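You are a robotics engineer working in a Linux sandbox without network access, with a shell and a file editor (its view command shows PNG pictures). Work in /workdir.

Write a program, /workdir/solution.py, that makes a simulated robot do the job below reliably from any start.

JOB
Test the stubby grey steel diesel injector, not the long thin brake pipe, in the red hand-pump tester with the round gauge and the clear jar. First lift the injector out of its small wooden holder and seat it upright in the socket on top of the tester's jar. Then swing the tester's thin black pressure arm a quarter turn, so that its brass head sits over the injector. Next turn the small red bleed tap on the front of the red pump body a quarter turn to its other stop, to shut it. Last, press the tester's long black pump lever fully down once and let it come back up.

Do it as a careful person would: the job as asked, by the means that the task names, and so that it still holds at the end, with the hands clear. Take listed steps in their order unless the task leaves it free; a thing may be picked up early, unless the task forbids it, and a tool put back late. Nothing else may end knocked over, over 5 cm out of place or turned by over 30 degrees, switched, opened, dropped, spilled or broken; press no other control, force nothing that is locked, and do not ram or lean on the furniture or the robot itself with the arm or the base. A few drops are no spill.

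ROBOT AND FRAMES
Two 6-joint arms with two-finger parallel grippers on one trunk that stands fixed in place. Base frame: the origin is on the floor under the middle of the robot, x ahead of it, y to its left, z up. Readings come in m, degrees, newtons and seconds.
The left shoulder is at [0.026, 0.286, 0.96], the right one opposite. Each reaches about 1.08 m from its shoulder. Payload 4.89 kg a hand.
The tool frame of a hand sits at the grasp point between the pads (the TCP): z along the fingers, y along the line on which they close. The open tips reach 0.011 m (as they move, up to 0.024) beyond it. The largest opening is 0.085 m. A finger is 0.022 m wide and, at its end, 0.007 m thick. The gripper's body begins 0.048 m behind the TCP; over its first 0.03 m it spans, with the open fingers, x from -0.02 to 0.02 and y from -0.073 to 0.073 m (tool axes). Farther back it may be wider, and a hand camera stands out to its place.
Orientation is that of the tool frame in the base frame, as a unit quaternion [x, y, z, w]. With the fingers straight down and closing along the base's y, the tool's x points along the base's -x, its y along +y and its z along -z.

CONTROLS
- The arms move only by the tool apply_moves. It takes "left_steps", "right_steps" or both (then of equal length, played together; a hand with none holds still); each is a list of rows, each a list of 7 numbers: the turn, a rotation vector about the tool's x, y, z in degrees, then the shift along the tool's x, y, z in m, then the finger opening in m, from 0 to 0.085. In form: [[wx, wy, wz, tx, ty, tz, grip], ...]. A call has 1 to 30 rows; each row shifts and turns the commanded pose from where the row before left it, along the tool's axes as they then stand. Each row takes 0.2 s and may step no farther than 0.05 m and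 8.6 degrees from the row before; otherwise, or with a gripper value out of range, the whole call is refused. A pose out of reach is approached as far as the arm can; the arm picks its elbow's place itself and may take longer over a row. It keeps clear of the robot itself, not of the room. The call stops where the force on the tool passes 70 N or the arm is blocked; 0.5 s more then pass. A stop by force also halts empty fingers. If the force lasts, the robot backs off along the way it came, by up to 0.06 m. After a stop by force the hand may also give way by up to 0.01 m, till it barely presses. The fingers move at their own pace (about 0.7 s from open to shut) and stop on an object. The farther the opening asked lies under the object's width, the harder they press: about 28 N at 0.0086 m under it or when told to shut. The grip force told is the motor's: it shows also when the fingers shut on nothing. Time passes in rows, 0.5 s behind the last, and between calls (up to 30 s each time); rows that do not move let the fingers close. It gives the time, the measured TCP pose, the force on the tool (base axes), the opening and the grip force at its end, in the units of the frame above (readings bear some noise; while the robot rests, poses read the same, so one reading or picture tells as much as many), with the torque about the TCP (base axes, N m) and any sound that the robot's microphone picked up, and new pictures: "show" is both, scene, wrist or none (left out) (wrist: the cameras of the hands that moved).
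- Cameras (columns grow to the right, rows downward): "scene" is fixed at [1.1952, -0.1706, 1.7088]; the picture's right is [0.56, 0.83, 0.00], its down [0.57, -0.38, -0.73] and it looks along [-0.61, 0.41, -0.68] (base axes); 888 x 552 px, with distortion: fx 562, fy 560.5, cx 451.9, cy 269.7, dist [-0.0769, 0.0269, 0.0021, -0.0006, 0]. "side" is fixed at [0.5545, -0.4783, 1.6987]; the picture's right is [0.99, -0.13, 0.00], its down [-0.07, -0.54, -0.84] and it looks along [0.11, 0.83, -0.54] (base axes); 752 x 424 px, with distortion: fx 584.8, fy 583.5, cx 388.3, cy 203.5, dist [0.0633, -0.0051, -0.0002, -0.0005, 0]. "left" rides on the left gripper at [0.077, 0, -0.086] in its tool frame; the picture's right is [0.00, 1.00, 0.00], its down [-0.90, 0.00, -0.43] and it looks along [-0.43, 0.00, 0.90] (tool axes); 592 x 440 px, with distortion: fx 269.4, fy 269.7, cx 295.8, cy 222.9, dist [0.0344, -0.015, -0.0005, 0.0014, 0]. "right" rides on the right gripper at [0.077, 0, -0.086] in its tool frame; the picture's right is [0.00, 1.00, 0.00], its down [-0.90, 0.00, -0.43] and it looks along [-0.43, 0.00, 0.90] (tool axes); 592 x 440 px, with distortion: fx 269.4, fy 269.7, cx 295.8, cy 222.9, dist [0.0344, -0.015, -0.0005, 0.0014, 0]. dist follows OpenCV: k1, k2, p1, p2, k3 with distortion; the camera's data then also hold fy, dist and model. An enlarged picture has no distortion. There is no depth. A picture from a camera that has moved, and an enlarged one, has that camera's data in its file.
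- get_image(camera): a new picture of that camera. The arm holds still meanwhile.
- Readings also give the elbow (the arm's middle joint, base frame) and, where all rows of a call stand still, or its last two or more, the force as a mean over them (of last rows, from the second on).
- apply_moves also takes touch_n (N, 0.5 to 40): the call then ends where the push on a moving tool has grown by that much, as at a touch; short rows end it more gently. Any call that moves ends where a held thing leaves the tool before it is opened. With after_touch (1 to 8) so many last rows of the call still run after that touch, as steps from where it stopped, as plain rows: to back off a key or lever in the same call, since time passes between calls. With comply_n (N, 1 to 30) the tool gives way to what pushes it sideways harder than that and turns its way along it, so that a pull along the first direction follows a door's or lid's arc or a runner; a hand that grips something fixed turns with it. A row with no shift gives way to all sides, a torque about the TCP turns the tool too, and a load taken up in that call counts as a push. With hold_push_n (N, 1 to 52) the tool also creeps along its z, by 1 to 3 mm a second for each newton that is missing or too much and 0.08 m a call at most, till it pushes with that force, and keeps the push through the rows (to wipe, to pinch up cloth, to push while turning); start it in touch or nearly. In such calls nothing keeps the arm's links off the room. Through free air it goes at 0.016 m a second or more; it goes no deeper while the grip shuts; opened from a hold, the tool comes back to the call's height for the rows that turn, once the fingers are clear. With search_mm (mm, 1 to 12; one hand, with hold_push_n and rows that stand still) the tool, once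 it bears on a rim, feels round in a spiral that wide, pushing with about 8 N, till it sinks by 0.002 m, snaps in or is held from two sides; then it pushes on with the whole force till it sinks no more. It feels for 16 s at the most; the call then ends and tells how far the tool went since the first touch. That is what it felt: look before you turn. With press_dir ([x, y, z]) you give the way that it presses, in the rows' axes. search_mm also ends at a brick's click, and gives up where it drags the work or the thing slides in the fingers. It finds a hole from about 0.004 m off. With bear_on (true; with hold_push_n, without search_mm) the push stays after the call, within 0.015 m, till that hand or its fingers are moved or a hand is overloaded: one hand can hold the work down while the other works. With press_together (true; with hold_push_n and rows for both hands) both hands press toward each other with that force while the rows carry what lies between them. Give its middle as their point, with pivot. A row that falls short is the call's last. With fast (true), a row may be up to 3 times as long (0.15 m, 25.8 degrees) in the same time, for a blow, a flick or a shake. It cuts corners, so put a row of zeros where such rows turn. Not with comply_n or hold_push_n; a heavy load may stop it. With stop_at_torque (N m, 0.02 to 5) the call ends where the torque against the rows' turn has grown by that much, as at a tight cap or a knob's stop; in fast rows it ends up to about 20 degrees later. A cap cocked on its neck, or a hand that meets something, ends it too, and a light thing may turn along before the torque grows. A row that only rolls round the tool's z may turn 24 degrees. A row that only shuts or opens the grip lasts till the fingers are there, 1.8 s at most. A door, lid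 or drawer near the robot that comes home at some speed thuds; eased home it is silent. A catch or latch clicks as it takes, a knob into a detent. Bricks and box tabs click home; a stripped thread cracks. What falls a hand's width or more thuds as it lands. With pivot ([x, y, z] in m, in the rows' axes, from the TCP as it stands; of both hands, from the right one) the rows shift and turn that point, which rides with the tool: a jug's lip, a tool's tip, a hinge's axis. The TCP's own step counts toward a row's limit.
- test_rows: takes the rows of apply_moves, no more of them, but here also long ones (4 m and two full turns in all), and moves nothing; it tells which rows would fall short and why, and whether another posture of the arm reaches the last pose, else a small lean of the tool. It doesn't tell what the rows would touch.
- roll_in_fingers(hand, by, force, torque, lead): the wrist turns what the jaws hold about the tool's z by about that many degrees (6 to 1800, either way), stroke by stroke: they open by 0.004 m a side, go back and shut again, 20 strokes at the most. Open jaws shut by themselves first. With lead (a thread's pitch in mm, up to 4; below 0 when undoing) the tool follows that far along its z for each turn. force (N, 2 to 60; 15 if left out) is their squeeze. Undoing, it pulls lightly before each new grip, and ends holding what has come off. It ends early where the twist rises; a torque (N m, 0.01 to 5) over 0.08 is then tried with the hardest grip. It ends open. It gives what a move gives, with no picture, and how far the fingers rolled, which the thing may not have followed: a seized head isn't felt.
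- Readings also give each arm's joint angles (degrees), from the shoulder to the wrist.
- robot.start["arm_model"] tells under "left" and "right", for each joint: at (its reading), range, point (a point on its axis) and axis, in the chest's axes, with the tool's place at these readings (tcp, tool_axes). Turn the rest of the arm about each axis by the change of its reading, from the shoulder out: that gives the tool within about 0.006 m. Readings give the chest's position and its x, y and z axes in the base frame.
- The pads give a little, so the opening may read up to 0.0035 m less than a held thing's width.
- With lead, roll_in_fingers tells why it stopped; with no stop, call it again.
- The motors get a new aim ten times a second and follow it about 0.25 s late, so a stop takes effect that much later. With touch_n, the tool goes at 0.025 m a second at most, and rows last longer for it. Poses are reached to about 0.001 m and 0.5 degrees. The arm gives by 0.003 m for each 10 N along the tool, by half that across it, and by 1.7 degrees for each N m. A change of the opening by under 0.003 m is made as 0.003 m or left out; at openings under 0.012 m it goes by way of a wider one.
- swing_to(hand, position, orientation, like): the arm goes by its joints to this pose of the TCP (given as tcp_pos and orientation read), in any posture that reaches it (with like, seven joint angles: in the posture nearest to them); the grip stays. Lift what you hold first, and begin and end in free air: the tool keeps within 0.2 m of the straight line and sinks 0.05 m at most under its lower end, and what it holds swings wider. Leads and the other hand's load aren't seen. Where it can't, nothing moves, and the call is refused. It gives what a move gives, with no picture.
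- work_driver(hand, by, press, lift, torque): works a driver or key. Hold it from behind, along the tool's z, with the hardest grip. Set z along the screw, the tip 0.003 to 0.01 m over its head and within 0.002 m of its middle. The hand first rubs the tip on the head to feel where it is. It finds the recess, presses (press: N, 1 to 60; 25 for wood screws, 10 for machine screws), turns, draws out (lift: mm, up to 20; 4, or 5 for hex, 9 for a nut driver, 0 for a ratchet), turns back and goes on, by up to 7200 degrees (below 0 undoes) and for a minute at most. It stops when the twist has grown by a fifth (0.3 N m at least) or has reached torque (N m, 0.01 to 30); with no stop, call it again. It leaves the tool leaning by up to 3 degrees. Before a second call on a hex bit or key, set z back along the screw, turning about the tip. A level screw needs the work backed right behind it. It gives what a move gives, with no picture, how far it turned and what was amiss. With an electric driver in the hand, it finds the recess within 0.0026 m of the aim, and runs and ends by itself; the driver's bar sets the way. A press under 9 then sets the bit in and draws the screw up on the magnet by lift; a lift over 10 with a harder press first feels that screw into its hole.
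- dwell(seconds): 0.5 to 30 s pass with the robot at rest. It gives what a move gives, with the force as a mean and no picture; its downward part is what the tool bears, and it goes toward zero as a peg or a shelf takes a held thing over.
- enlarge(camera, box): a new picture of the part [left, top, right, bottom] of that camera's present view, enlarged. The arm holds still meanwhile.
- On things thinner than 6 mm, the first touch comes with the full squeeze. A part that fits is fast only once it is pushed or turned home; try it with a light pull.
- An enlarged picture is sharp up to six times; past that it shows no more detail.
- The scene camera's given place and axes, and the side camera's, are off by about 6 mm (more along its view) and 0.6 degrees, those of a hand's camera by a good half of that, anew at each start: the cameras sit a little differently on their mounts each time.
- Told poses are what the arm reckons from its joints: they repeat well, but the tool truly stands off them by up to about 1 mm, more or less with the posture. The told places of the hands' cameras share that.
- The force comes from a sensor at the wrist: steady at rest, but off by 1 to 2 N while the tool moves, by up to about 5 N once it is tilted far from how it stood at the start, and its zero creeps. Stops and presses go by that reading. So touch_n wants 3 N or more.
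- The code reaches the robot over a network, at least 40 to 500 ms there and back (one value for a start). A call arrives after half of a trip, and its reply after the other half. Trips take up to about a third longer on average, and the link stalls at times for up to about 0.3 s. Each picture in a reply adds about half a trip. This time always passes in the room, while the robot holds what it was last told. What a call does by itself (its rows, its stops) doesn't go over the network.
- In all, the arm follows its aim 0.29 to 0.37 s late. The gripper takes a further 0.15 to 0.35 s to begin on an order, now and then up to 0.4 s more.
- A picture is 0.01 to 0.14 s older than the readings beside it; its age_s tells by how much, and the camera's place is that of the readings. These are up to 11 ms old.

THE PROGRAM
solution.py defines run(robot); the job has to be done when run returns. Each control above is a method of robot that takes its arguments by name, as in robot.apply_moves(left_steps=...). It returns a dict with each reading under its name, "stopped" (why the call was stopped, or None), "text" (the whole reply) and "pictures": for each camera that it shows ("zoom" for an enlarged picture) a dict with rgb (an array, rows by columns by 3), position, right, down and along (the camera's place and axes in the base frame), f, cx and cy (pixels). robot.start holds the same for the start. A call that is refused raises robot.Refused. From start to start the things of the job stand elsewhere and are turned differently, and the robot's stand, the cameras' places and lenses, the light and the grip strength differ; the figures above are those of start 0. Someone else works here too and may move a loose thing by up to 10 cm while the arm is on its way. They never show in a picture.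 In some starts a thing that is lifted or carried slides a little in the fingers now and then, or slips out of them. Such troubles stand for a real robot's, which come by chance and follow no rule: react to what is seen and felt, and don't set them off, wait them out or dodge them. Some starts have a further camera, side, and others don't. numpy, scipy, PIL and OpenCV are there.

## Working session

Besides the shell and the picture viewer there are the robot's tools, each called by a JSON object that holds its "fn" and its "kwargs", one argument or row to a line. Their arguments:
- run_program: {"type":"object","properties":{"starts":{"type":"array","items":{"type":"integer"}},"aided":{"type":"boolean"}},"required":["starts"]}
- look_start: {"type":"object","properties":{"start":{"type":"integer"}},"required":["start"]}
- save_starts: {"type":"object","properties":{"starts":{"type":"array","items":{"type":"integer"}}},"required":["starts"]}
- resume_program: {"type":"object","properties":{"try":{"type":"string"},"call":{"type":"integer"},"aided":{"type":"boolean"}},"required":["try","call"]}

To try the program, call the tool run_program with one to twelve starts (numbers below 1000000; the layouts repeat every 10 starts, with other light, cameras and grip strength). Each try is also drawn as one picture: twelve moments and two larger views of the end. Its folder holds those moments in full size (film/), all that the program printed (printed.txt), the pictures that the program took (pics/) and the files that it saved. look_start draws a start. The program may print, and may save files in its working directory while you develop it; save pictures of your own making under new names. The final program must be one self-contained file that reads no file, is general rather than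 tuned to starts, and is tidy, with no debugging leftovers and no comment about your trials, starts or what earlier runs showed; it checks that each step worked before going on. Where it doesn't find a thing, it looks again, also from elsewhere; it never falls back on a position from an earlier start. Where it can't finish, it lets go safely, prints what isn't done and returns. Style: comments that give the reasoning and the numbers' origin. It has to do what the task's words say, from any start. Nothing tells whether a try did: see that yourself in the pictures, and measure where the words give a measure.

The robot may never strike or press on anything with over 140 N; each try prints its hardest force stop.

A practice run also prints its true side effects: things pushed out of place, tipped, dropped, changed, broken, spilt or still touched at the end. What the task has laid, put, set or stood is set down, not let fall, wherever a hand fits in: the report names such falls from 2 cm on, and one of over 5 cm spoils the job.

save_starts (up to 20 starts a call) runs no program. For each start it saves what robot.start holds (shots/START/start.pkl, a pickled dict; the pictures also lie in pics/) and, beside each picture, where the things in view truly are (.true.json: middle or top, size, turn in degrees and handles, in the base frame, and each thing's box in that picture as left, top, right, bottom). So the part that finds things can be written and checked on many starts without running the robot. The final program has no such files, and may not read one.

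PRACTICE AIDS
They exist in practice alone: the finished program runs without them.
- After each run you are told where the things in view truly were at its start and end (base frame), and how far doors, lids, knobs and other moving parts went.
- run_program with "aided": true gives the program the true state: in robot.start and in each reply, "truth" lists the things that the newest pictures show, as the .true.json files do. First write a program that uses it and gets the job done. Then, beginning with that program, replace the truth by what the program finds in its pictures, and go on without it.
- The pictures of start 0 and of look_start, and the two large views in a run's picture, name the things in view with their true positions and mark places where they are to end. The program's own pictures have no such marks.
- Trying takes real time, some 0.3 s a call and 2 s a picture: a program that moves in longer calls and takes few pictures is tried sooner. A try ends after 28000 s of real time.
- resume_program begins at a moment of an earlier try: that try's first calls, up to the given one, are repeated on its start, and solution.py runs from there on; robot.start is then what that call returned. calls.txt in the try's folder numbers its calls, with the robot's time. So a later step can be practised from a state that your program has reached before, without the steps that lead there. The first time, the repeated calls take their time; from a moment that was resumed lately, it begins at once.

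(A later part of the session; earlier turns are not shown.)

```bash
cd /workdir && ls && cat dev/lg.sh && dev/lg.sh 020 2>&1 | head -150
```

```text
dev
mk.sh
mkfinal.sh
mont.py
pics
runs
shots
solution.py
src
start0
#!/bin/sh
for d in /workdir/runs/$1_*; do echo == $d; sed -n "/${2:-INJECT}/,\$p" $d/log.txt | sed 's/np.float32//g; s/array//g; s/  */ /g' | cut -c1-${3:-140} | awk '/^loose/{if($2<0.45){next}} /^seated/{if($2<0.3){next}} /^holder|^place False|^ drive|^bleed|^pump|^pressure|^angle/{next} {print}'; done
== /workdir/runs/020_start40
INJECT 5 6
loose 0.45586818 [0.0622 0.0835 0.0137] [-0.166 0.9861 0.0053] [0.9827 0.2524 0.8741]
fmax 1.5264 time 163.6 calls 88
== /workdir/runs/020_start41
INJECT 1 3
foot [0. 0.0001 0.0496] True
seated 0.9965214 [ 3.9317 0.5829 -1.0555] [ 0.186 -0.8453 -0.0016]
fmax 2.6777 time 60.6 calls 33
== /workdir/runs/020_start42
INJECT 2 12
loose 0.79099196 [-0.1043 0.0548 0.0071] [ 0.2623 -0.9647 -0.0215] [0.7665 0.2276 0.8675]
grasp 12 False
loose 0.84843695 [-0.1061 0.0531 0.0105] [ 0.2591 -0.9658 -0.0041] [0.7647 0.2259 0.871 ]
loose 0.6722149 [-0.1068 0.0533 0.012 ] [ 0.2641 -0.9644 -0.0149] [0.764 0.226 0.8724]
held 0.8035497 [2.1895 3.0646 0.3167] [ 1.5456 -2.4476 0.1333] [0.7587 0.2106 0.9169] 0.026
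place 0 7
held 0.72167045 [-1.7786 0.4744 0.4899] [0.0142 2.3313 0. ] [0.8708 0.1735 1.0506] 0.026
foot [0.0004 0.0012 0.0012] True
seated 0.83541036 [0.2784 1.1562 0.2772] [ 0.0187 1.027 -0.0003]
fmax 6.1887 time 115.1 calls 56
== /workdir/runs/020_start43
INJECT 4 4
foot [-0.0003 -0.0001 0.0307] True
seated 0.97099626 [ 1.3406 0.8377 -1.1886] [ 0.1219 -0.7279 -0.0005]
fmax 3.5454 time 58.9 calls 34
== /workdir/runs/020_start44
INJECT 8 14
!! 24 t=60.1 rows=14 [0.8421, -0.1056, 1.0648] F=[0.3, 0.5, 0.6] w=0.0 ['heard: thud']
loose 0.7736044 [-0.0529 -0.0767 0.01 ] [-0.3553 -0.9272 -0.1184] [ 0.7499 -0.1228 0.8706]
grasp 0 False
loose 0.8163483 [-0.0569 -0.0754 0.0136] [-0.3558 -0.9259 -0.1267] [ 0.7479 -0.1191 0.8742]
loose 0.6831422 [-0.0566 -0.0756 0.0145] [-0.3564 -0.9268 -0.1182] [ 0.7481 -0.1195 0.875 ]
held 0.81933236 [-0.5901 -0.2394 -0.2832] [-0.0012 0.3576 0. ] [ 0.7312 -0.1262 0.9215] 0.0252
place 0 7
held 0.620503 [0.7787 0.2133 0.045 ] [-0.031 -0.658 -0.0001] [ 0.842 -0.1053 1.0504] 0.0252
foot [ 0.0004 -0.0007 -0.0002] True
seated 0.88753337 [-0.7551 -0.1769 0.0015] [-0.1057 -0.0031 -0. ]
fmax 3.0265 time 135.8 calls 58
== /workdir/runs/020_start45
INJECT 6 15
!! 24 t=49.6 rows=15 [0.843, -0.035, 1.064] F=[0.0, 0.4, 0.3] w=0.0 ['heard: thud, thud']
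loose 0.88822407 [-0.0335 -0.0791 0.0136] [ 0.7558 -0.6357 -0.1573] [ 0.7634 -0.0676 0.8737]
grasp 34 False
loose 0.8828781 [-0.0337 -0.0789 0.014 ] [ 0.7558 -0.6355 -0.1576] [ 0.7634 -0.0673 0.8741]
grasp 34 False
loose 0.8749391 [-0.0341 -0.0787 0.0145] [ 0.7559 -0.6349 -0.1596] [ 0.7632 -0.0669 0.8746]
grasp 34 False
loose 0.8973115 [-0.0338 -0.0789 0.0137] [ 0.7558 -0.6356 -0.1576] [ 0.7633 -0.0672 0.8738]
grasp 34 False
loose 0.8935519 [-0.0334 -0.0789 0.0133] [ 0.7556 -0.636 -0.1565] [ 0.7636 -0.0675 0.8733]
grasp 34 False
loose 0.8870993 [-0.0335 -0.0792 0.0136] [ 0.7558 -0.636 -0.1561] [ 0.7633 -0.0676 0.8737]
grasp 34 False
loose 0.8798841 [-0.0333 -0.0793 0.0133] [ 0.755 -0.6369 -0.156 ] [ 0.7634 -0.0678 0.8734]
grasp 34 False
fmax 1.9209 time 212.9 calls 105
== /workdir/runs/020_start46
INJECT 3 4
foot [0.001 0.0003 0.0371] True
seated 0.9934449 [ 2.925 -0.366 -1.4013] [ 0.213 -0.5036 -0.0016]
fmax 2.4759 time 64.6 calls 33
== /workdir/runs/020_start857
INJECT 1 1
grasp 0 True
close [0.5846 0.1 0.8718] 0.82222223
close [0.5844 0.0993 0.8721] 0.949616
held 0.9368087 [ 2.1289 0.8214 -0.0678] [-0.0072 -0.9577 -0. ] [0.5862 0.1004 0.962 ] 0.0253
place 0 7
held 0.9110874 [-0.0766 0.0348 -0.1416] [-0.028 0.254 0. ] [0.871 0.1709 1.05 ] 0.0253
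foot [0.0004 0.0007 0.0001] True
seated 0.98512584 [ 1.9997 0.8661 -0.6818] [ 0.0707 -1.2819 -0.0009]
fmax 2.2583 time 96.5 calls 54
```

```bash
cd /workdir && wc src/*.py && cat src/a_head.py src/b_see.py
```

```text
  290  1857 12931 src/a_head.py
  411  2578 20651 src/b_see.py
  119   777  6708 src/c_arm.py
  556  3322 28758 src/d_job.py
 1376  8534 69048 total
"""Test a diesel injector in the hand-pump nozzle tester.

The tester, the injector and its holder are described as boxes and cylinders.
They are found by correlating a rough rendering with the pictures and then
placed precisely by fitting their outlines to the pictures' edges. All motions
are laid out in the tester's frame, checked for reach and clearance before they
are made, and confirmed afterwards by touch and by sight.

Lengths are in metres, angles in degrees. The things' sizes and colours were
measured in close-up pictures; the gripper's come from the robot's data.

Tester frame: origin on the bench top under the socket, x from the tester's
front to its back, y from the jar towards the pump, z up.
"""
from collections import namedtuple
from itertools import product

import cv2
import numpy as np
from scipy.spatial.transform import Rotation

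X, Y, Z = np.eye(3)


class NotDone(Exception):
    """A step could not be carried out or confirmed."""


# ------------------------------------------------------------------ geometry

def unit(v):
    v = np.asarray(v, float)
    return v / (np.linalg.norm(v, axis=-1, keepdims=True) + 1e-12)


def rot(axis, degrees):
    return Rotation.from_rotvec(unit(axis) * degrees, degrees=True).as_matrix()


def angle_between(a, b):
    return np.degrees(np.arccos(np.clip(unit(a) @ unit(b), -1, 1)))


class Pose:
    """A frame: its origin p and its axes, the columns of R."""

    def __init__(self, p=(0, 0, 0), R=np.eye(3)):
        self.p, self.R = np.array(p, float), R

    def __matmul__(self, other):
        if isinstance(other, Pose):
            return Pose(self @ other.p, self.R @ other.R)
        return np.asarray(other, float) @ self.R.T + self.p

    def inverse(self):
        return Pose(-self.p @ self.R, self.R.T)

    def shifted(self, by):
        return Pose(self.p + by, self.R)

    def backed(self, by):
        return self.shifted(-by * self.R[:, 2])

    def facing(self, direction):
        """This frame, turned about its z till its x points as nearly as it can along direction."""
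        z = self.R[:, 2]
        y = unit(np.cross(z, direction))
        return Pose(self.p, np.column_stack([np.cross(y, z), y, z]))

    def steps_to(self, goal, step, turn):
        """Evenly spaced poses on the straight way to goal, goal included."""
        spin = Rotation.from_matrix(self.R.T @ goal.R).as_rotvec(degrees=True)
        angle = np.linalg.norm(spin)
        count = int(max(np.linalg.norm(goal.p - self.p) / step, angle / turn)) + 1
        return [Pose(self.p + s * (goal.p - self.p), self.R @ rot(spin, s * angle))
                for s in np.arange(1, count + 1) / count]


# A box, or a cylinder about its third axis. Paint is the colour of its upward
# and of its upright faces; parts without paint are not looked for in pictures.
Part = namedtuple('Part', 'name round centre axes half paint')


def box(name, low, high, paint=None):
    low, high = np.array(low, float), np.array(high, float)
    return Part(name, False, (low + high) / 2, np.eye(3), abs(high - low) / 2, paint)


def rod(name, a, b, radius, paint=None):
    a, b = np.array(a, float), np.array(b, float)
    z = unit(b - a)
    x = unit(np.cross((0.36, 0.8, 0.48), z))  # any direction along which no part lies
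    return Part(name, True, (a + b) / 2, np.column_stack([x, np.cross(z, x), z]),
                np.array([radius, radius, np.linalg.norm(b - a) / 2]), paint)


def post(name, x, y, bottom, top, radius, paint=None):
    return rod(name, (x, y, bottom), (x, y, top), radius, paint)


def placed(parts, pose):
    return [q._replace(centre=pose @ q.centre, axes=pose.R @ q.axes) for q in parts]


def distance_to(part, points):
    """Distance of points from a part's surface, negative inside."""
    q = abs((points - part.centre) @ part.axes)
    d = np.c_[np.hypot(q[:, 0], q[:, 1]), q[:, 2]] - part.half[1:] if part.round else q - part.half
    return np.linalg.norm(np.maximum(d, 0), axis=1) + np.minimum(d.max(1), 0)


def ray_depth(part, eye, rays):
    """How far each ray from eye runs till it meets the part; inf if it misses."""
    o = (eye - part.centre) @ part.axes / part.half
    d = rays @ part.axes / part.half + 1e-12
    near, far = np.minimum((-1 - o) / d, (1 - o) / d), np.maximum((-1 - o) / d, (1 - o) / d)
    if part.round:
        a, b = (d[:, :2] ** 2).sum(1), d[:, :2] @ o[:2]
        root = np.sqrt(np.maximum(b * b - a * (o[:2] @ o[:2] - 1), 0))
        near, far = np.maximum(near[:, 2], (-b - root) / a), np.minimum(far[:, 2], (-b + root) / a)
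    else:
        near, far = near.max(1), far.min(1)
    return np.where((near < far) & (near > 0), near, np.inf)


def outline(part, eye, spacing):
    """Points and tangents of the part's edges seen from eye, in units of its half sizes."""
    o = (eye - part.centre) @ part.axes / part.half
    points, tangents, lines = [np.empty((0, 3))], [np.empty((0, 3))], []
    if part.round:
        away, facing = np.hypot(o[0], o[1]), np.arctan2(o[1], o[0])
        flat = part.half[2] < 0.0003  # the mouth of a bore: one circle and no flanks
        if away > 1 and not flat:
            flanks = facing + np.array([-1, 1]) * np.arccos(1 / away)
            lines = [(np.cos(a) * X + np.sin(a) * Y, Z) for a in flanks]
        count = int(np.clip(2 * np.pi * part.half[0] / spacing, 8, 48))
        for end in (1,) if flat else (-1, 1):
            a = np.arange(count) * 2 * np.pi / count
            a = a[(end * o[2] > 1) | (away * np.cos(a - facing) > 1), None]
            points.append(np.cos(a) * X + np.sin(a) * Y + end * Z)
            tangents.append(np.cos(a) * Y - np.sin(a) * X)
    else:
        for (along, u, v), s, t in product(((X, Y, Z), (Y, Z, X), (Z, X, Y)), (-1, 1), (-1, 1)):
            if (s * o @ u > 1) != (t * o @ v > 1):
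                lines.append((s * u + t * v, along))
    for middle, along in lines:
        count = int(np.clip(2 * part.half @ along / spacing, 1, 30))
        points.append(middle + ((2 * np.arange(count)[:, None] + 1) / count - 1) * along)
        tangents.append(np.tile(along, (count, 1)))
    return np.vstack(points), np.vstack(tangents)


# ---------------------------------------------------------------- the things

BENCH_HEIGHT = 0.86  # where the search begins; the edge fit then measures it

BENCH = ((180, 155, 120), (180, 155, 120))
WOOD = ((205, 150, 100), (80, 45, 25))
PLATE = ((78, 76, 78), (30, 30, 30))
BLACK = ((70, 74, 80), (22, 22, 24))
HOLE = ((25, 22, 22), (25, 22, 22))
STEEL = ((150, 135, 135), (48, 36, 32))
RED = ((225, 65, 65), (125, 22, 20))
FUEL = ((250, 245, 130), (160, 130, 40))
BRASS = ((185, 135, 65), (90, 60, 25))

SOCKET_FLOOR, SOCKET_RIM = 0.100, 0.124
BORE_DEPTH = SOCKET_RIM - SOCKET_FLOOR  # the holder's cups are as deep
PLATE_TOP = 0.005
HOLDER_TOP, CUP_RIM, CUP_SPACING = 0.012, 0.0354, 0.06
INJECTOR_LENGTH, HEX_RADIUS, HEX_FLAT = 0.08, 0.014, 0.0125


class Control(namedtuple('Control', 'name pivot axis rest travel grip radius')):
    """A hinged handle. It points along rest and turns about axis by travel to its
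    other stop; grip gives the span of its sleeve from the pivot, radius its radius."""

    def direction(self, angle):
        return rot(self.axis, angle) @ self.rest

    def point(self, angle, distance):
        return np.array(self.pivot) + distance * self.direction(angle)

    def onward(self, angle):
        return np.cross(self.axis, self.direction(angle))

    def parts(self, angle, shank_radius, paint):
        inner, outer = (self.point(angle, distance) for distance in self.grip)
        return [rod(self.name, self.point(angle, 0.008), inner, shank_radius, STEEL),
                rod(self.name, inner, outer, self.radius, paint)]


PRESSURE_ARM = Control('pressure arm', (0.06, 0, 0.2), -Z, -Y, 90, (0.049, 0.109), 0.009)
TAP = Control('bleed tap', (-0.072, 0.13, 0.09), X, Z, 90, (0.023, 0.048), 0.008)
LEVER = Control('pump lever', (0.02, 0.203, 0.1), -Y, rot(Y, 36) @ -X, 35, (0.147, 0.236), 0.011)

# The brass head hangs under the pressure arm: its distance from the pivot, its
# radius, and how far its rim lies under the arm's axis.
HEAD_AT, HEAD_RADIUS, HEAD_DROP = 0.06, 0.022, 0.014


def tester_parts(arm=0, tap=0, lever=0):
    head = PRESSURE_ARM.point(arm, HEAD_AT) - HEAD_DROP * Z
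    return [
        box('plate', (-0.09, -0.06, 0), (0.09, 0.22, PLATE_TOP), PLATE),
        *(post('bolt', x, y, PLATE_TOP, 0.0065, 0.0077, STEEL)
          for x, y in product((-0.078, 0.078), (-0.048, 0.208))),
        post('jar', 0, 0, PLATE_TOP, SOCKET_FLOOR, 0.041),
        post('socket', 0, 0, SOCKET_FLOOR, SOCKET_RIM, 0.0297, STEEL),
        post('socket', 0, 0, SOCKET_RIM, SOCKET_RIM + 0.0002, 0.013, HOLE),
        box('pump', (-0.038, 0.102, PLATE_TOP), (0.038, 0.178, 0.118), RED),
        post('fuel', 0, 0.14, 0.12, 0.1805, 0.028, FUEL),
        post('reservoir', 0, 0.14, 0.12, 0.2, 0.031),
        rod('gauge', (0.026, 0.08, 0.25), (0.049, 0.08, 0.25), 0.04, STEEL),
        post('gauge post', 0.06, 0.08, PLATE_TOP, 0.233, 0.0066, STEEL),
        post('arm post', 0.06, 0, PLATE_TOP, 0.193, 0.0066, STEEL),
        post('arm post', 0.06, 0, 0.193, 0.207, 0.0092, STEEL),
        rod('tap stem', (-0.08, 0.13, 0.09), (-0.04, 0.13, 0.09), 0.007, BRASS),
        rod('head', head - 0.003 * Z, head, HEAD_RADIUS - 0.0005, BRASS),
        *PRESSURE_ARM.parts(arm, 0.0047, BLACK),
        *TAP.parts(tap, 0.004, RED),
        *LEVER.parts(lever, 0.006, BLACK)]


# The injector stands on the origin along z. Its hexagon comes last: as that may be
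# turned any way, only the round parts before it have a known outline.
INJECTOR = [post('injector', 0, 0, bottom, top, radius, STEEL) for bottom, top, radius in (
    (0.001, 0.008, 0.0066), (0.008, 0.031, 0.0112), (0.045, 0.0619, 0.0109),
    (0.065, INJECTOR_LENGTH, 0.006), (0.031, 0.045, HEX_RADIUS))]

# The holder's origin is the floor of the cup that the injector is in.
HOLDER = [
    box('holder', (-0.03, -CUP_SPACING - 0.029, -HOLDER_TOP), (0.03, 0.029, 0), WOOD),
    *(post('cup', 0, y, 0, CUP_RIM - HOLDER_TOP, 0.0184, BLACK) for y in (0, -CUP_SPACING)),
    *(post('cup', 0, y, CUP_RIM - HOLDER_TOP, CUP_RIM - HOLDER_TOP + 0.0002, 0.0132, HOLE)
      for y in (0, -CUP_SPACING))]

# In the tester's frame: the bench, and the room on both sides of the tester. What stands
# there is not surveyed, so the hand keeps to the lane between.
SURROUNDINGS = [box('bench', (-0.4, -0.3, -0.1), (0.5, 1, 0)),
                box('left side', (-0.35, 0.36, 0), (0.5, 1, 0.45)),
                box('right side', (-0.15, -1, 0), (0.5, -0.33, 0.22))]

# --------------------------------------------------------------- the gripper

OPEN, EMPTY = 0.085, 0.007  # under that opening nothing is held: the injector's thinnest part is 12 mm
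PAD_HALF_WIDTH, PAD_THICKNESS = 0.011, 0.0075


def tip_reach(opening):
    """How far the tips lie beyond the TCP: they swing on links 57.5 mm long,
    from 11 mm when open to 24 mm when shut."""
    return np.sqrt(0.0575 ** 2 - (opening / 2 - 0.0057) ** 2) - 0.033


def pad_outline(opening):
    """The pads' edges that the hand's camera sees against the room, and their outward directions."""
    inner, outer, tip = opening / 2 + 0.0004, opening / 2 + 0.0067, tip_reach(opening)
    edges = [np.c_[np.linspace(a, b, 10), np.tile(outward, (10, 1))] for a, b, outward in (
        ((0.01, inner + 0.001, tip - 0.002), (0.01, outer - 0.001, tip - 0.002), X),  # rounded corner
        ((0.006, inner, tip), (-0.006, inner, tip), -Y),
        ((-PAD_HALF_WIDTH, inner, tip - 0.006), (-PAD_HALF_WIDTH, inner, tip - 0.026), -Y))]
    both = np.vstack([edge * (1, side, 1, 1, side, 1) for edge in edges for side in (-1, 1)])
    return both[:, :3], both[:, 3:]


def string_of_balls(a, b, radius):
    count = int(np.linalg.norm(np.subtract(b, a)) / radius) + 2
    return np.c_[np.linspace(a, b, count), np.full(count, radius)]


def hand_balls(opening):
    """The gripper as balls (x, y, z, radius) in the tool frame."""
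    half, tip = opening / 2, tip_reach(opening)
    balls = [string_of_balls((0, 0, -0.1), (0, 0, -0.24), 0.04),  # body and wrist
             [(0.085, 0, -0.1, 0.025), (-0.052, 0, -0.105, 0.03)]]  # camera; box opposite it
    for x, y in product((-1, 1), (-1, 1)):
        for a, b, radius in (  # pad, outer link, inner link
                ((0.007, half + 0.004, tip - 0.004), (0.007, half + 0.007, tip - 0.037), 0.004),
                ((0.006, half + 0.022, tip - 0.05), (0.006, 0.052 + half / 4, tip - 0.09), 0.01),
                ((0.01, half + 0.009, tip - 0.047), (0.01, 0.02, -0.075), 0.009)):
            balls.append(string_of_balls(a, b, radius) * (x, y, 1, 1))
    return np.vstack(balls)


def tool_axes(heading, tilt, roll=0):
    """Fingers tilted from straight down towards heading; unrolled, the camera trails below."""
    return rot(Z, heading) @ rot(Y, -tilt) @ np.diag([-1.0, 1, -1]) @ rot(Z, roll)


# -------------------------------------------------------------------- seeing

GRAIN = 6  # the slope, in grey levels a pixel, from which on an edge stands out from the pictures' noise


def tone(rgb):
    """Log brightness and two log colour contrasts, so that light and cast become offsets."""
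    r, g, b = np.moveaxis(np.log(np.asarray(rgb, np.float32) + 25), -1, 0)
    return np.stack([(r + g + b) / 3, 1.5 * (r - g), 1.5 * (g - b)], -1)


def sample(image, pixels):
    pixels = pixels.astype(np.float32)
    return cv2.remap(image, pixels[..., 0], pixels[..., 1], cv2.INTER_LINEAR,
                     borderMode=cv2.BORDER_REPLICATE)


class Mount:
    """How far a camera sits off its told place: a rotation vector (radians) and a shift."""

    def __init__(self, on_hand):
        self.shift, self.error = np.zeros(3), np.zeros(6)
        # The stated 0.6 degrees and 6 mm. On a hand it is a good half of the angle,
        # and the shift is measured on the finger pads beforehand.
        self.spread = np.repeat([0.006, 0.00003] if on_hand else [0.0105, 0.006], 3)


class View:
    """One picture with its camera; for a hand's camera also the tool's pose and opening."""

    def __init__(self, picture, mount, tool=None, opening=OPEN):
        self.mount, self.rgb = mount, picture['rgb']
        self.told = Pose(picture['position'],
                         np.column_stack([picture[k] for k in ('right', 'down', 'along')]))
        self.focal = np.array([picture['f'], picture.get('fy', picture['f'])])
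        self.middle = np.array([picture['cx'], picture['cy']])
        self.dist = np.array(picture.get('dist', np.zeros(5)), float)
        self.size = np.array(self.rgb.shape[1::-1])
        # The root brings out edges between dark things.
        self.smooth = cv2.GaussianBlur(16 * np.sqrt(self.rgb.astype(np.float32) + 8), (0, 0), 0.8)
        self.tone = tone(cv2.GaussianBlur(self.rgb, (0, 0), 1.2))
< truncated lines 337-408 >
...olid[keep]


def correlate(view, image, points, expected, shifts):
    """For each shift of points, the correlation of image with expected, and the share seen."""
    pixels = view.project(points + shifts[:, None])
    weight = view.shows(pixels)[..., None].astype(np.float32)
    count = weight.sum(1, keepdims=True) + 1e-6
    a, b = ((v - (v * weight).sum(1, keepdims=True) / count) * weight
            for v in (np.atleast_3d(sample(image, pixels)), expected[None].astype(np.float32)))
    aa, bb = (a * a).sum((1, 2)), (b * b).sum((1, 2))
    # A pattern with under half the expected contrast, such as a stain, is marked down.
    score = (a * b).sum((1, 2)) / np.sqrt(np.maximum(aa, bb / 4) * bb + 1e-9)
    return score, weight.mean((1, 2))


def likeness(views, parts, level, shifts, cells):
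    """How well the views show parts at each shift, from -1 to 1."""
    total, seen = np.zeros(len(shifts)), np.zeros(len(shifts))
    for view in views:
        if view.shows(view.project(parts[0].centre + shifts)).any():
            points, colours, _ = render(view, parts, level, cells)
            score, share = correlate(view, view.tone, points, tone(colours), shifts)
            total, seen = total + score * share, seen + share
    return total / np.maximum(seen, max(1, len(views) / 2))


def square_of_shifts(half, step):
    span = np.arange(-half, half + step / 2, step)
    return np.array([(x, y, 0) for x in span for y in span])


def edge_samples(view, parts, screens=()):
    """The outline of parts where nothing hides it, every 4 pixels: for each point its
    part, its place on the part, its pixel and the edge's normal in the picture."""
    eye, rows = view.pose().p, []
    for index, q in enumerate(parts):
        if q.paint:
            local, tangent = outline(q, eye, 4 * np.linalg.norm(q.centre - eye) / view.focal[0])
            rows.append(np.c_[np.full(len(local), index), local, q.centre + (local * q.half) @ q.axes.T,
                              unit((tangent * q.half) @ q.axes.T)])
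    owner, local, points, tangents = np.split(np.vstack(rows), [1, 4, 7], axis=1)
    owner, pixels = owner[:, 0].astype(int), view.project(points)
    seen = view.shows(pixels)
    rays, depth = unit(points - eye), np.linalg.norm(points - eye, axis=1)
    for index, q in enumerate([*parts, *screens]):
        if q.paint:
            seen &= (ray_depth(q, eye, rays) > depth - 0.0008) | (owner == index)
    normals = unit(view.project(points + 1e-4 * tangents) - pixels)[:, ::-1] * (1, -1)
    return owner[seen], local[seen], pixels[seen], normals[seen]


def on_parts(parts, owner, local):
    """Where the points that edge_samples gave lie in the room."""
    frames = np.array([q.axes * q.half for q in parts])[owner]
    return np.array([q.centre for q in parts])[owner] + np.einsum('nij,nj->ni', frames, local)


def nearest_edges(view, pixels, normals, reach):
    """Offset along each normal to the likeliest edge within reach pixels, and its contrast."""
    if not len(pixels):
        return np.empty(0), np.empty(0)
    offsets = np.arange(-np.ceil(reach) - 1.5, np.ceil(reach) + 1.6, 0.5)
    line = pixels[:, None] + offsets[:, None] * normals[:, None]
    along = normals[:, None, ::-1] * (1, -1)
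    profile = np.mean([sample(view.smooth, line + s * along) for s in (-1.5, 0, 1.5)], axis=0)
    slope = np.linalg.norm(profile[:, 2:] - profile[:, :-2], axis=2)
    before, here, after, offsets = slope[:, :-2], slope[:, 1:-1], slope[:, 2:], offsets[2:-2]
    peak = (here >= before) & (here > after) & (here > GRAIN)
    best = (peak * np.sqrt(here) * np.exp(-(offsets / reach) ** 2)).argmax(1)
    before, here, after, peak = (v[np.arange(len(best)), best] for v in (before, here, after, peak))
    between = 0.25 * (before - after) / np.minimum(before - 2 * here + after, -1e-6)
    return offsets[best] + peak * between, peak * here


def in_pixels(view, parts, length):
    return length * view.focal[0] / np.linalg.norm(parts[0].centre - view.pose().p)


def support(views, parts, screens=()):
    """The share of the parts' visible outline that has an edge within 0.7 mm or a pixel."""
    hits = []
    for view in views:
        _, _, pixels, normals = edge_samples(view, parts, screens)
        near = max(1, in_pixels(view, parts, 0.0007))
        offset, contrast = nearest_edges(view, pixels, normals, 2 * near)
        hits.extend(np.minimum(contrast / 12, 1) * (abs(offset) < near))
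    return np.sum(hits) / max(len(hits), 20)


def fit(build, start, spread, views, reach, screens=(), calibrate=False):
    """The values for which the outline of build(values) lies best on the views' edges.

    Robust Gauss-Newton steps, while the search for edges narrows from reach to
    two pixels. Spread says how far each value may be expected to lie from start.
    With calibrate the cameras' mounts are solved for too.
    """
    mounts = list(dict.fromkeys(view.mount for view in views)) if calibrate else []
    count = len(start)
    prior = np.r_[start, np.zeros(6 * len(mounts))]
    spread = np.concatenate([spread, *(mount.spread for mount in mounts)])
    values = np.concatenate([start, *(mount.error for mount in mounts)]).astype(float)

    def apply(values):
        for mount, error in zip(mounts, values[count:].reshape(-1, 6)):
            mount.error = error
        return build(values[:count])

    def misses(values, matches):
        parts = apply(values)
        return np.concatenate([((view.project(on_parts(parts, owner, local)) - target) * normals).sum(1)
                               for view, owner, local, target, normals in matches])

    for length in np.r_[reach, np.geomspace(reach, 0.001, 6), 0.001]:
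        parts, matches = apply(values), []
        for view in views:
            window = max(2, in_pixels(view, parts, length))
            owner, local, pixels, normals = edge_samples(view, parts, screens)
            offset, contrast = nearest_edges(view, pixels, normals, window)
            found = contrast > 0
            # Misses are counted in quarters of the window.
            matches.append((view, owner[found], local[found],
                            (pixels + offset[:, None] * normals)[found], normals[found] * 4 / window))
        miss = misses(values, matches)
        slopes = np.column_stack([(misses(values + 0.01 * nudge, matches) - miss) / 0.01
                                  for nudge in np.diag(spread)])
        step = np.zeros(len(values))
        for _ in range(4):
            weighted = slopes.T / (1 + (miss + slopes @ step) ** 2)
            step = -np.linalg.solve(weighted @ slopes + np.eye(len(values)),
                                    weighted @ miss + (values - prior) / spread)
        values = values + step * spread
    apply(values)
    return values[:count]


def fit_pose(parts, pose, spread, views, reach, screens=(), calibrate=False):
    """Refine the pose of rigid parts. Spread: shifts along and turns about the pose's axes."""
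    def varied(v):
        return pose @ Pose(v[:3], Rotation.from_rotvec(v[3:], degrees=True).as_matrix())

    return varied(fit(lambda v: placed(parts, varied(v)), np.zeros(6), spread, views, reach,
                      screens, calibrate))


def on_bench(shift, rise, turn):
    """The spread for a thing that stands level."""
    return shift, shift, rise, 0.001, 0.001, turn


def align_on_pads(views):
    """Tie a hand's camera to its tool: find the shift that puts the pads' outline
    where the pictures turn from black inside it to bright outside."""
    mount = views[0].mount
    mount.shift = np.zeros(3)
    for step in (0.0018, 0.0003):
        shifts = step * np.array(list(product(range(-8, 9), repeat=3)))
        scores = np.zeros(len(shifts))
        for view, side in product(views, (-1, 1)):
            points, outward = pad_outline(view.opening)
            points = view.tool @ (points + side * max(step / 2, 0.0003) * outward)
            pixels = view.project(points - (shifts @ view.told.R.T)[:, None])
            scores += side * sample(view.smooth, pixels).sum((1, 2))
        mount.shift = mount.shift + shifts[scores.argmax()]


def find_tester(view):
    """The likeliest pose of the tester in one picture, if any.

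    Each large red patch within the arms' reach is tried as the pump, turned every way.
    """
    red = (view.tone[..., 1] - np.median(view.tone[..., 1]) > 0.75).astype(np.uint8)
    _, _, stats, centres = cv2.connectedComponentsWithStats(
        cv2.morphologyEx(red, cv2.MORPH_CLOSE, np.ones((5, 5))))
    parts = tester_parts()
    pump = next(q.centre for q in parts if q.name == 'pump')

    def best_near(spot, headings, shifts):
        found = []
        for heading in headings:
            pose = Pose(spot, rot(Z, heading)) @ Pose(-pump)
            scores = likeness([view], placed(parts, pose), BENCH_HEIGHT, shifts, 1200)
            found.append((scores.max(), heading, pose.shifted(shifts[scores.argmax()])))
        return max(found, key=lambda entry: entry[0])

    best = 0, None
    for index in 1 + np.argsort(-stats[1:, cv2.CC_STAT_AREA])[:12]:
        spot = view.on_level(centres[index], BENCH_HEIGHT + pump[2])[0]
        pixel_size = np.linalg.norm(spot - view.pose().p) / view.focal[0]
        # Of the pump's faces, about 100 cm2 in sight, a tenth must show.
        if np.hypot(*spot[:2]) < 1.5 and 0.001 < stats[index, cv2.CC_STAT_AREA] * pixel_size ** 2 < 0.05:
            _, heading, pose = best_near(spot, range(0, 360, 15), square_of_shifts(0.045, 0.015))
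            score, _, pose = best_near(pose @ pump, heading + np.arange(-9, 10, 3),
                                       square_of_shifts(0.016, 0.004))
            if score > best[0]:
                best = score, pose
    return best[1]


def peaks(spots, scores, count):
    """Indices of the best scores whose spots lie at least 25 mm apart."""
    scores, chosen = scores.copy(), []
    for _ in range(count):
        chosen.append(scores.argmax())
        scores[np.linalg.norm(spots - spots[chosen[-1]], axis=1) < 0.025] = -np.inf
    return chosen


def bench_tiles(tester):
    """Middles of 12 cm tiles that cover the bench round the tester as far as an arm reaches."""
    return [tester @ (x, y, 0) for x, y in product(np.arange(-0.36, 0.25, 0.12), np.arange(-0.24, 0.61, 0.12))]


def find_holder(view, tester):
    """The likeliest pose of the holder with the injector in it.

    The injector in its cup looks the same from all sides, so that is swept over the
    bench first. The whole holder, with its wide cups, then tells it from the brake
    pipe's, whose cups are half as wide.
    """
    level, shifts = tester.p[2], square_of_shifts(0.06, 0.005)
    core = [post('holder', 0, 0, -HOLDER_TOP, 0, 0.027, WOOD), HOLDER[1], *INJECTOR]
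    tiles = [tile + HOLDER_TOP * Z for tile in bench_tiles(tester)]
    spots = np.vstack([tile + shifts for tile in tiles])
    scores = np.concatenate([likeness([view], placed(core, Pose(tile)), level, shifts, 160) for tile in tiles])
    found, shifts = [], square_of_shifts(0.006, 0.003)
    for index, heading in product(peaks(spots, scores, 6), range(0, 360, 15)):
        pose = Pose(spots[index], tester.R @ rot(Z, heading))
        scores = likeness([view], placed(HOLDER + INJECTOR, pose), level, shifts, 500)
        found.append((scores.max(), pose.shifted(shifts[scores.argmax()])))
    return max(found, key=lambda entry: entry[0])[1]


def edge_field(view, blur):
    """The picture's edge directions as doubled angles, so that it does not matter which side is darker."""
    gx, gy = (cv2.Sobel(view.smooth, cv2.CV_32F, *order, scale=1 / 8) for order in ((1, 0), (0, 1)))
    xx, xy, yy = (v.sum(-1) for v in (gx * gx, gx * gy, gy * gy))
    return cv2.GaussianBlur(np.dstack([xx - yy, 2 * xy]) / (xx + yy + GRAIN ** 2)[..., None], (0, 0), blur)


def sweep_injector(view, field, pose, shifts):
    """How well the edges run along the injector's outline, for each shift from pose."""
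    parts = placed(INJECTOR, pose)
    owner, local, _, normals = edge_samples(view, parts)
    if len(owner) < 12:
        return np.zeros(len(shifts))
    pixels = view.project(on_parts(parts, owner, local) + shifts[:, None])
    doubled = np.c_[normals[:, 0] ** 2 - normals[:, 1] ** 2, 2 * normals.prod(1)]
    return ((sample(field, pixels) * doubled).sum(-1) * view.shows(pixels)).mean(1)


def fit_injector(view, pose, spread, screens):
    """The support of the injector's round parts when fitted from pose, and the fitted pose."""
    for reach in (0.004, 0.002):
        pose = fit_pose(INJECTOR[:-1], pose, spread, [view], reach, [*screens, *placed(INJECTOR[-1:], pose)])
    *body, hexagon = placed(INJECTOR, pose)
    return support([view], body, [*screens, hexagon]), pose


def fit_holder(view, pose, reach):
    """The support of the injector, which has a little play in its cup, and the holder's fitted pose."""
    pose = fit_pose(HOLDER + INJECTOR, pose, on_bench(0.01, 0.0003, 10), [view], reach)
    return fit_injector(view, pose, (0.001, 0.001, 0.0003, 3, 3, 0.001), placed(HOLDER, pose))[0], pose


def locate_injector(view, guesses, shifts, screens=()):
    """As fit_injector, but from the best of many guesses, each tried at all shifts."""
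    field, swept = edge_field(view, in_pixels(view, placed(INJECTOR, guesses[0]), 0.0008)), []
    for pose in guesses:
        scores = sweep_injector(view, field, pose, shifts)
        swept.append((scores.max(), pose.shifted(shifts[scores.argmax()])))
    swept.sort(key=lambda entry: -entry[0])
    return max((fit_injector(view, pose, (0.004, 0.004, 0.004, 8, 8, 0.001), screens) for _, pose in swept[:4]),
               key=lambda entry: entry[0])


def loose_spots(view, tester):
    """The three spots on the bench that look most like the injector's lower body.

    That steel is pinker than the yellowish wood and the grey plate, and paler than the red parts.
    """
    spots = tester @ np.dstack(np.meshgrid(np.arange(-0.33, 0.2, 0.003), np.arange(-0.21, 0.33, 0.003), HEX_FLAT))
    eye, pixels = view.pose().p, view.project(spots)
    seen, rays = view.shows(pixels), unit(spots - eye).reshape(-1, 3)
    for part in placed(tester_parts(), tester):
        if part.name not in ('plate', 'bolt', 'jar'):
            seen &= np.isinf(ray_depth(part, eye, rays)).reshape(seen.shape)
    pink = sample(view.tone, pixels) @ (0, 1, -0.6)
    pink -= np.median(pink[seen])
    pink *= cv2.erode((seen & (pink < 0.8)).astype(np.uint8), np.ones((7, 7)))
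    scores = cv2.GaussianBlur(pink, (0, 0), 3) - np.maximum(cv2.GaussianBlur(pink, (0, 0), 12), 0)
    spots = spots.reshape(-1, 3)
    return spots[peaks(spots, scores.ravel(), 3)]


def loose_poses(spot):
    """The injector standing, leaning as in a bore, or lying, with its lower body at spot."""
    return [Pose(spot, rot(Z, heading) @ rot(Y, tilt)) @ Pose(-INJECTOR[1].centre)
            for tilt, step in ((0, 360), (12, 45), (90, 10)) for heading in range(0, 360, step)]
```

```bash
cd /workdir && cat src/c_arm.py; sed -n 40,125p src/b_see.py
```

```text
# -------------------------------------------------------------------- moving

SLIPPED = 'left the tool'  # the robot's words when it stops because a held thing slips


class Arm:
    """One arm: its kinematics, its readings and the pose it was last sent to."""

    def __init__(self, robot, hand):
        self.robot, self.hand, self.reply = robot, hand, robot.start
        self.model = {key: np.array(value, float) for key, value in robot.start['arm_model'][hand].items()}
        self.chest = Pose(robot.start['chest position'], np.transpose(robot.start['chest axes']))
        self.aim, self.opening = self.pose(), OPEN

    def read(self, name):
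        return np.array(self.reply[f'{self.hand}_{name}'], float)

    def pose(self):
        return Pose(self.read('tcp_pos'), Rotation.from_quat(self.read('orientation')).as_matrix())

    def forward(self, joints):
        """The tool's pose, and a point on and the direction of each joint's axis."""
        turns = Rotation.from_rotvec(self.model['axis'] * (joints - self.model['at'])[:, None], degrees=True)
        frame, points, axes = self.chest, [], []
        for point, axis, turn in zip(self.model['point'], self.model['axis'], turns.as_matrix()):
            points.append(frame @ point)
            axes.append(frame.R @ axis)
            frame = frame @ Pose(point - turn @ point, turn)
        return frame @ Pose(self.model['tcp'], self.model['tool_axes'].T), np.array(points), np.array(axes)

    def joints_for(self, goal):
        """Joint angles for a tool pose with the elbow as it is now; None if out of reach."""
        joints = self.read('joint angles')
        low, high = self.model['range'].T
        for _ in range(60):
            pose, points, axes = self.forward(joints)
            # Damped least squares; a radian counts as 0.3 m.
            miss = np.r_[goal.p - pose.p, 0.3 * Rotation.from_matrix(goal.R @ pose.R.T).as_rotvec()]
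            if np.linalg.norm(miss) < 0.0003:
                # A nearly straight elbow or a wrist at its limit would leave no room to correct.
                return joints if joints[3] > 10 and low[6] + 4 < joints[6] < high[6] - 4 else None
            slopes = np.r_[np.cross(axes, pose.p - points).T, 0.3 * axes.T]
            step = np.degrees(slopes.T @ np.linalg.solve(slopes @ slopes.T + 1e-4 * np.eye(6), miss))
            joints = joints + step * min(1, 20 / abs(step).max())
            joints = np.r_[np.clip(joints, low, high)[:6], (joints[6] + 180) % 360 - 180]
        return None

    def clearance(self, postures, obstacles, opening, load=()):
        """The least gap between the obstacles and the hand, its load or the links beyond the elbow."""
        carried, balls = np.vstack([hand_balls(opening), *load]), []
        for joints in postures:
            pose, points, _ = self.forward(joints)
            balls.append(np.c_[pose @ carried[:, :3], carried[:, 3]])
            balls.extend(string_of_balls(a, b, 0.06) for a, b in zip(points[3:], points[4:]))
        balls = np.vstack(balls)
        return min((distance_to(q, balls[:, :3]) - balls[:, 3]).min() for q in obstacles)

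    def move(self, poses, step=0.01, **options):
        """Go through poses on straight lines, in rows of at most step. Tells why it stopped early."""
        way = [pose for start, goal in zip([self.aim, *poses], poses) for pose in start.steps_to(goal, step, 7)]
        while way:
            leg, way = way[:30], way[30:]
            changes = [a.inverse() @ b for a, b in zip([self.aim, *leg], leg)]
            rows = [np.r_[Rotation.from_matrix(change.R).as_rotvec(degrees=True), change.p, self.opening].tolist()
                    for change in changes]
            self.reply = self.robot.apply_moves(**{f'{self.hand}_steps': rows}, **options)
            stopped = self.reply['stopped']
            self.aim = self.pose() if stopped else leg[-1]
            if stopped and (SLIPPED not in stopped or self.read('grip_width') < EMPTY):
                return stopped
            if stopped:  # the fingers have caught the thing again: go on from the row that was reached
                way = leg[np.argmin([np.linalg.norm(pose.p - self.aim.p) for pose in leg]):] + way
                way[:1] = self.aim.steps_to(way[0], step, 7)
        return None

    def grip(self, opening):
        if opening != self.opening:
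            self.opening = opening
            self.move([self.aim])

    def plan(self, goal, obstacles, load=()):
        """Postures that lead to goal through free air, by the lowest clear route; None if none is found.

        The legs are laid out in joint angles, so the wrist never winds past its limit.
        The hand rises and sinks aslant only where something overhangs an end of the way.
        """
        here, slants = self.pose(), [np.zeros(3), *(0.09 * rot(Z, turn) @ -X for turn in range(0, 360, 60))]
        level = max(here.p[2], goal.p[2])
        for first, last in product(slants, slants):
            routes = []
            for rise in (None, 0, 0.04, 0.08, 0.14, 0.2):
                above = [] if rise is None else [end.shifted(aside + (level + rise - end.p[2]) * Z)
                                                 for end, aside in ((here, first), (goal, last))]
                stops = [self.read('joint angles'), *map(self.joints_for, [*above, goal])]
                if all(joints is not None for joints in stops):
                    postures = np.vstack([np.linspace(a, b, int(abs(a - b).max() / 5) + 2)[1:]
                                          for a, b in zip(stops, stops[1:])])
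                    gap = self.clearance(postures, obstacles, self.read('grip_width'), load)
                    if gap > 0.002:  # room beyond 2 cm is not worth a detour
                        routes.append((min(gap, 0.02) - 0.002 * len(routes), postures))
            if routes:
                return max(routes, key=lambda route: route[0])[1]
        return None

    def travel(self, goal, obstacles, load, step):
        postures = self.plan(goal, obstacles, load)
        if postures is None:
            raise NotDone('there is no clear way for the hand')
        stopped = self.move([self.forward(joints)[0] for joints in postures[:-1]] + [goal], step)
        # Rows are relative, so small errors add up. Nothing pushes on the hand here,
        # which makes this the place to start afresh from the measured pose.
        self.aim = self.pose()
        if not stopped and np.linalg.norm(goal.p - self.aim.p) > 0.003:
            stopped = self.move([goal])
        if not stopped and np.linalg.norm(goal.p - self.pose().p) > 0.006:
            raise NotDone('the hand fell short of its goal')
        return stopped
        self.smooth = cv2.GaussianBlur(16 * np.sqrt(self.rgb.astype(np.float32) + 8), (0, 0), 0.8)
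        self.tone = tone(cv2.GaussianBlur(self.rgb, (0, 0), 1.2))
        self.hidden = np.zeros(self.rgb.shape[:2], np.uint8)
        self.tool, self.opening, self.pivot = tool, opening, np.zeros(3)
        if tool is not None:
            self.pivot = self.told.inverse() @ tool.p
            self._mask_gripper(tool, opening)

    def _mask_gripper(self, tool, opening):
        for *centre, radius in hand_balls(opening):
            local = self.pose().inverse() @ (tool @ centre)
            if unit(local)[2] > 0.5:
                pixel = self.project(tool @ centre)
                reach = self.focal[0] * (radius + 0.002) / local[2]
                cv2.circle(self.hidden, (int(pixel[0]), int(pixel[1])), int(reach), 1, -1)

    def pose(self):
        """The corrected pose. A hand's camera turns about the TCP, which keeps the pads in place."""
        turn = Pose(self.pivot, Rotation.from_rotvec(self.mount.error[:3]).as_matrix())
        return self.told @ turn @ Pose(self.mount.shift + self.mount.error[3:] - self.pivot)

    def project(self, points):
        local = self.pose().inverse() @ points
        depth = np.maximum(local[..., 2], 1e-3)
        x, y = local[..., 0] / depth, local[..., 1] / depth
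        k1, k2, p1, p2, k3 = self.dist
        r2 = np.minimum(x * x + y * y, 2.5)  # beyond the corners the polynomial would fold back
        k = 1 + r2 * (k1 + r2 * (k2 + r2 * k3))
        bent = np.stack([x * k + 2 * p1 * x * y + p2 * (r2 + 2 * x * x),
                         y * k + 2 * p2 * x * y + p1 * (r2 + 2 * y * y)], -1)
        return bent * self.focal + self.middle

    def rays(self, pixels):
        bent = (np.reshape(pixels, (-1, 1, 2)) - self.middle) / self.focal
        flat = cv2.undistortPoints(bent, np.eye(3), self.dist).reshape(-1, 2)
        return unit(np.c_[flat, np.ones(len(flat))]) @ self.pose().R.T

    def on_level(self, pixels, height):
        eye, rays = self.pose().p, self.rays(pixels)
        return eye + rays * (height - eye[2]) / np.minimum(rays[:, 2:], -1e-3)

    def shows(self, pixels):
        """Which pixels lie inside the picture and beside the gripper."""
        inside = ((pixels > 3) & (pixels < self.size - 4)).all(-1)
        column, row = pixels[inside].astype(int).T
        inside[inside] = self.hidden[row, column] == 0
        return inside


def render(view, parts, level, cells):
    """A rough picture of parts and a border of bench: surface points, their colours,
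    and which of them lie on the parts."""
    parts = [q for q in parts if q.paint]
    eye = view.pose().p
    cube = np.array(list(product((-1, 1), repeat=3)))
    corners = view.project(np.vstack([q.centre + (cube * q.half) @ q.axes.T for q in parts]))
    step = np.sqrt(np.prod(np.ptp(corners, axis=0) + 1) / cells)
    low, high = corners.min(0) - 2 * step, corners.max(0) + 2.5 * step
    grid = np.dstack(np.meshgrid(*(np.arange(a, b, step) for a, b in zip(low, high))))
    rays, points = view.rays(grid), view.on_level(grid, level)
    colours = np.tile(np.array(BENCH[0], float), (len(rays), 1))
    depths = np.array([ray_depth(q, eye, rays) for q in parts])
    solid = np.isfinite(depths.min(0))
    for index, q in enumerate(parts):
        own = solid & (depths.argmin(0) == index)
        points[own] = eye + rays[own] * depths[index, own, None]
        local = (points[own] - q.centre) @ q.axes / q.half
        normal = local * (abs(local) > 0.9999)
        if q.round:
            normal = np.where(abs(local[:, 2:]) > 0.9999, local * Z, local * (X + Y))
        lit = np.clip(normal @ q.axes[2], 0, 1)[:, None]
        colours[own] = lit * q.paint[0] + (1 - lit) * q.paint[1]
    keep = cv2.dilate(solid.reshape(grid.shape[:2]).astype(np.uint8), np.ones((5, 5))).ravel() > 0
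    return points[keep], colours[keep], solid[keep]


def correlate(view, image, points, expected, shifts):
    """For each shift of points, the correlation of image with expected, and the share seen."""
    pixels = view.project(points + shifts[:, None])
    weight = view.shows(pixels)[..., None].astype(np.float32)
    count = weight.sum(1, keepdims=True) + 1e-6
    a, b = ((v - (v * weight).sum(1, keepdims=True) / count) * weight
            for v in (np.atleast_3d(sample(image, pixels)), expected[None].astype(np.float32)))
    aa, bb = (a * a).sum((1, 2)), (b * b).sum((1, 2))
    # A pattern with under half the expected contrast, such as a stain, is marked down.
    score = (a * b).sum((1, 2)) / np.sqrt(np.maximum(aa, bb / 4) * bb + 1e-9)
```

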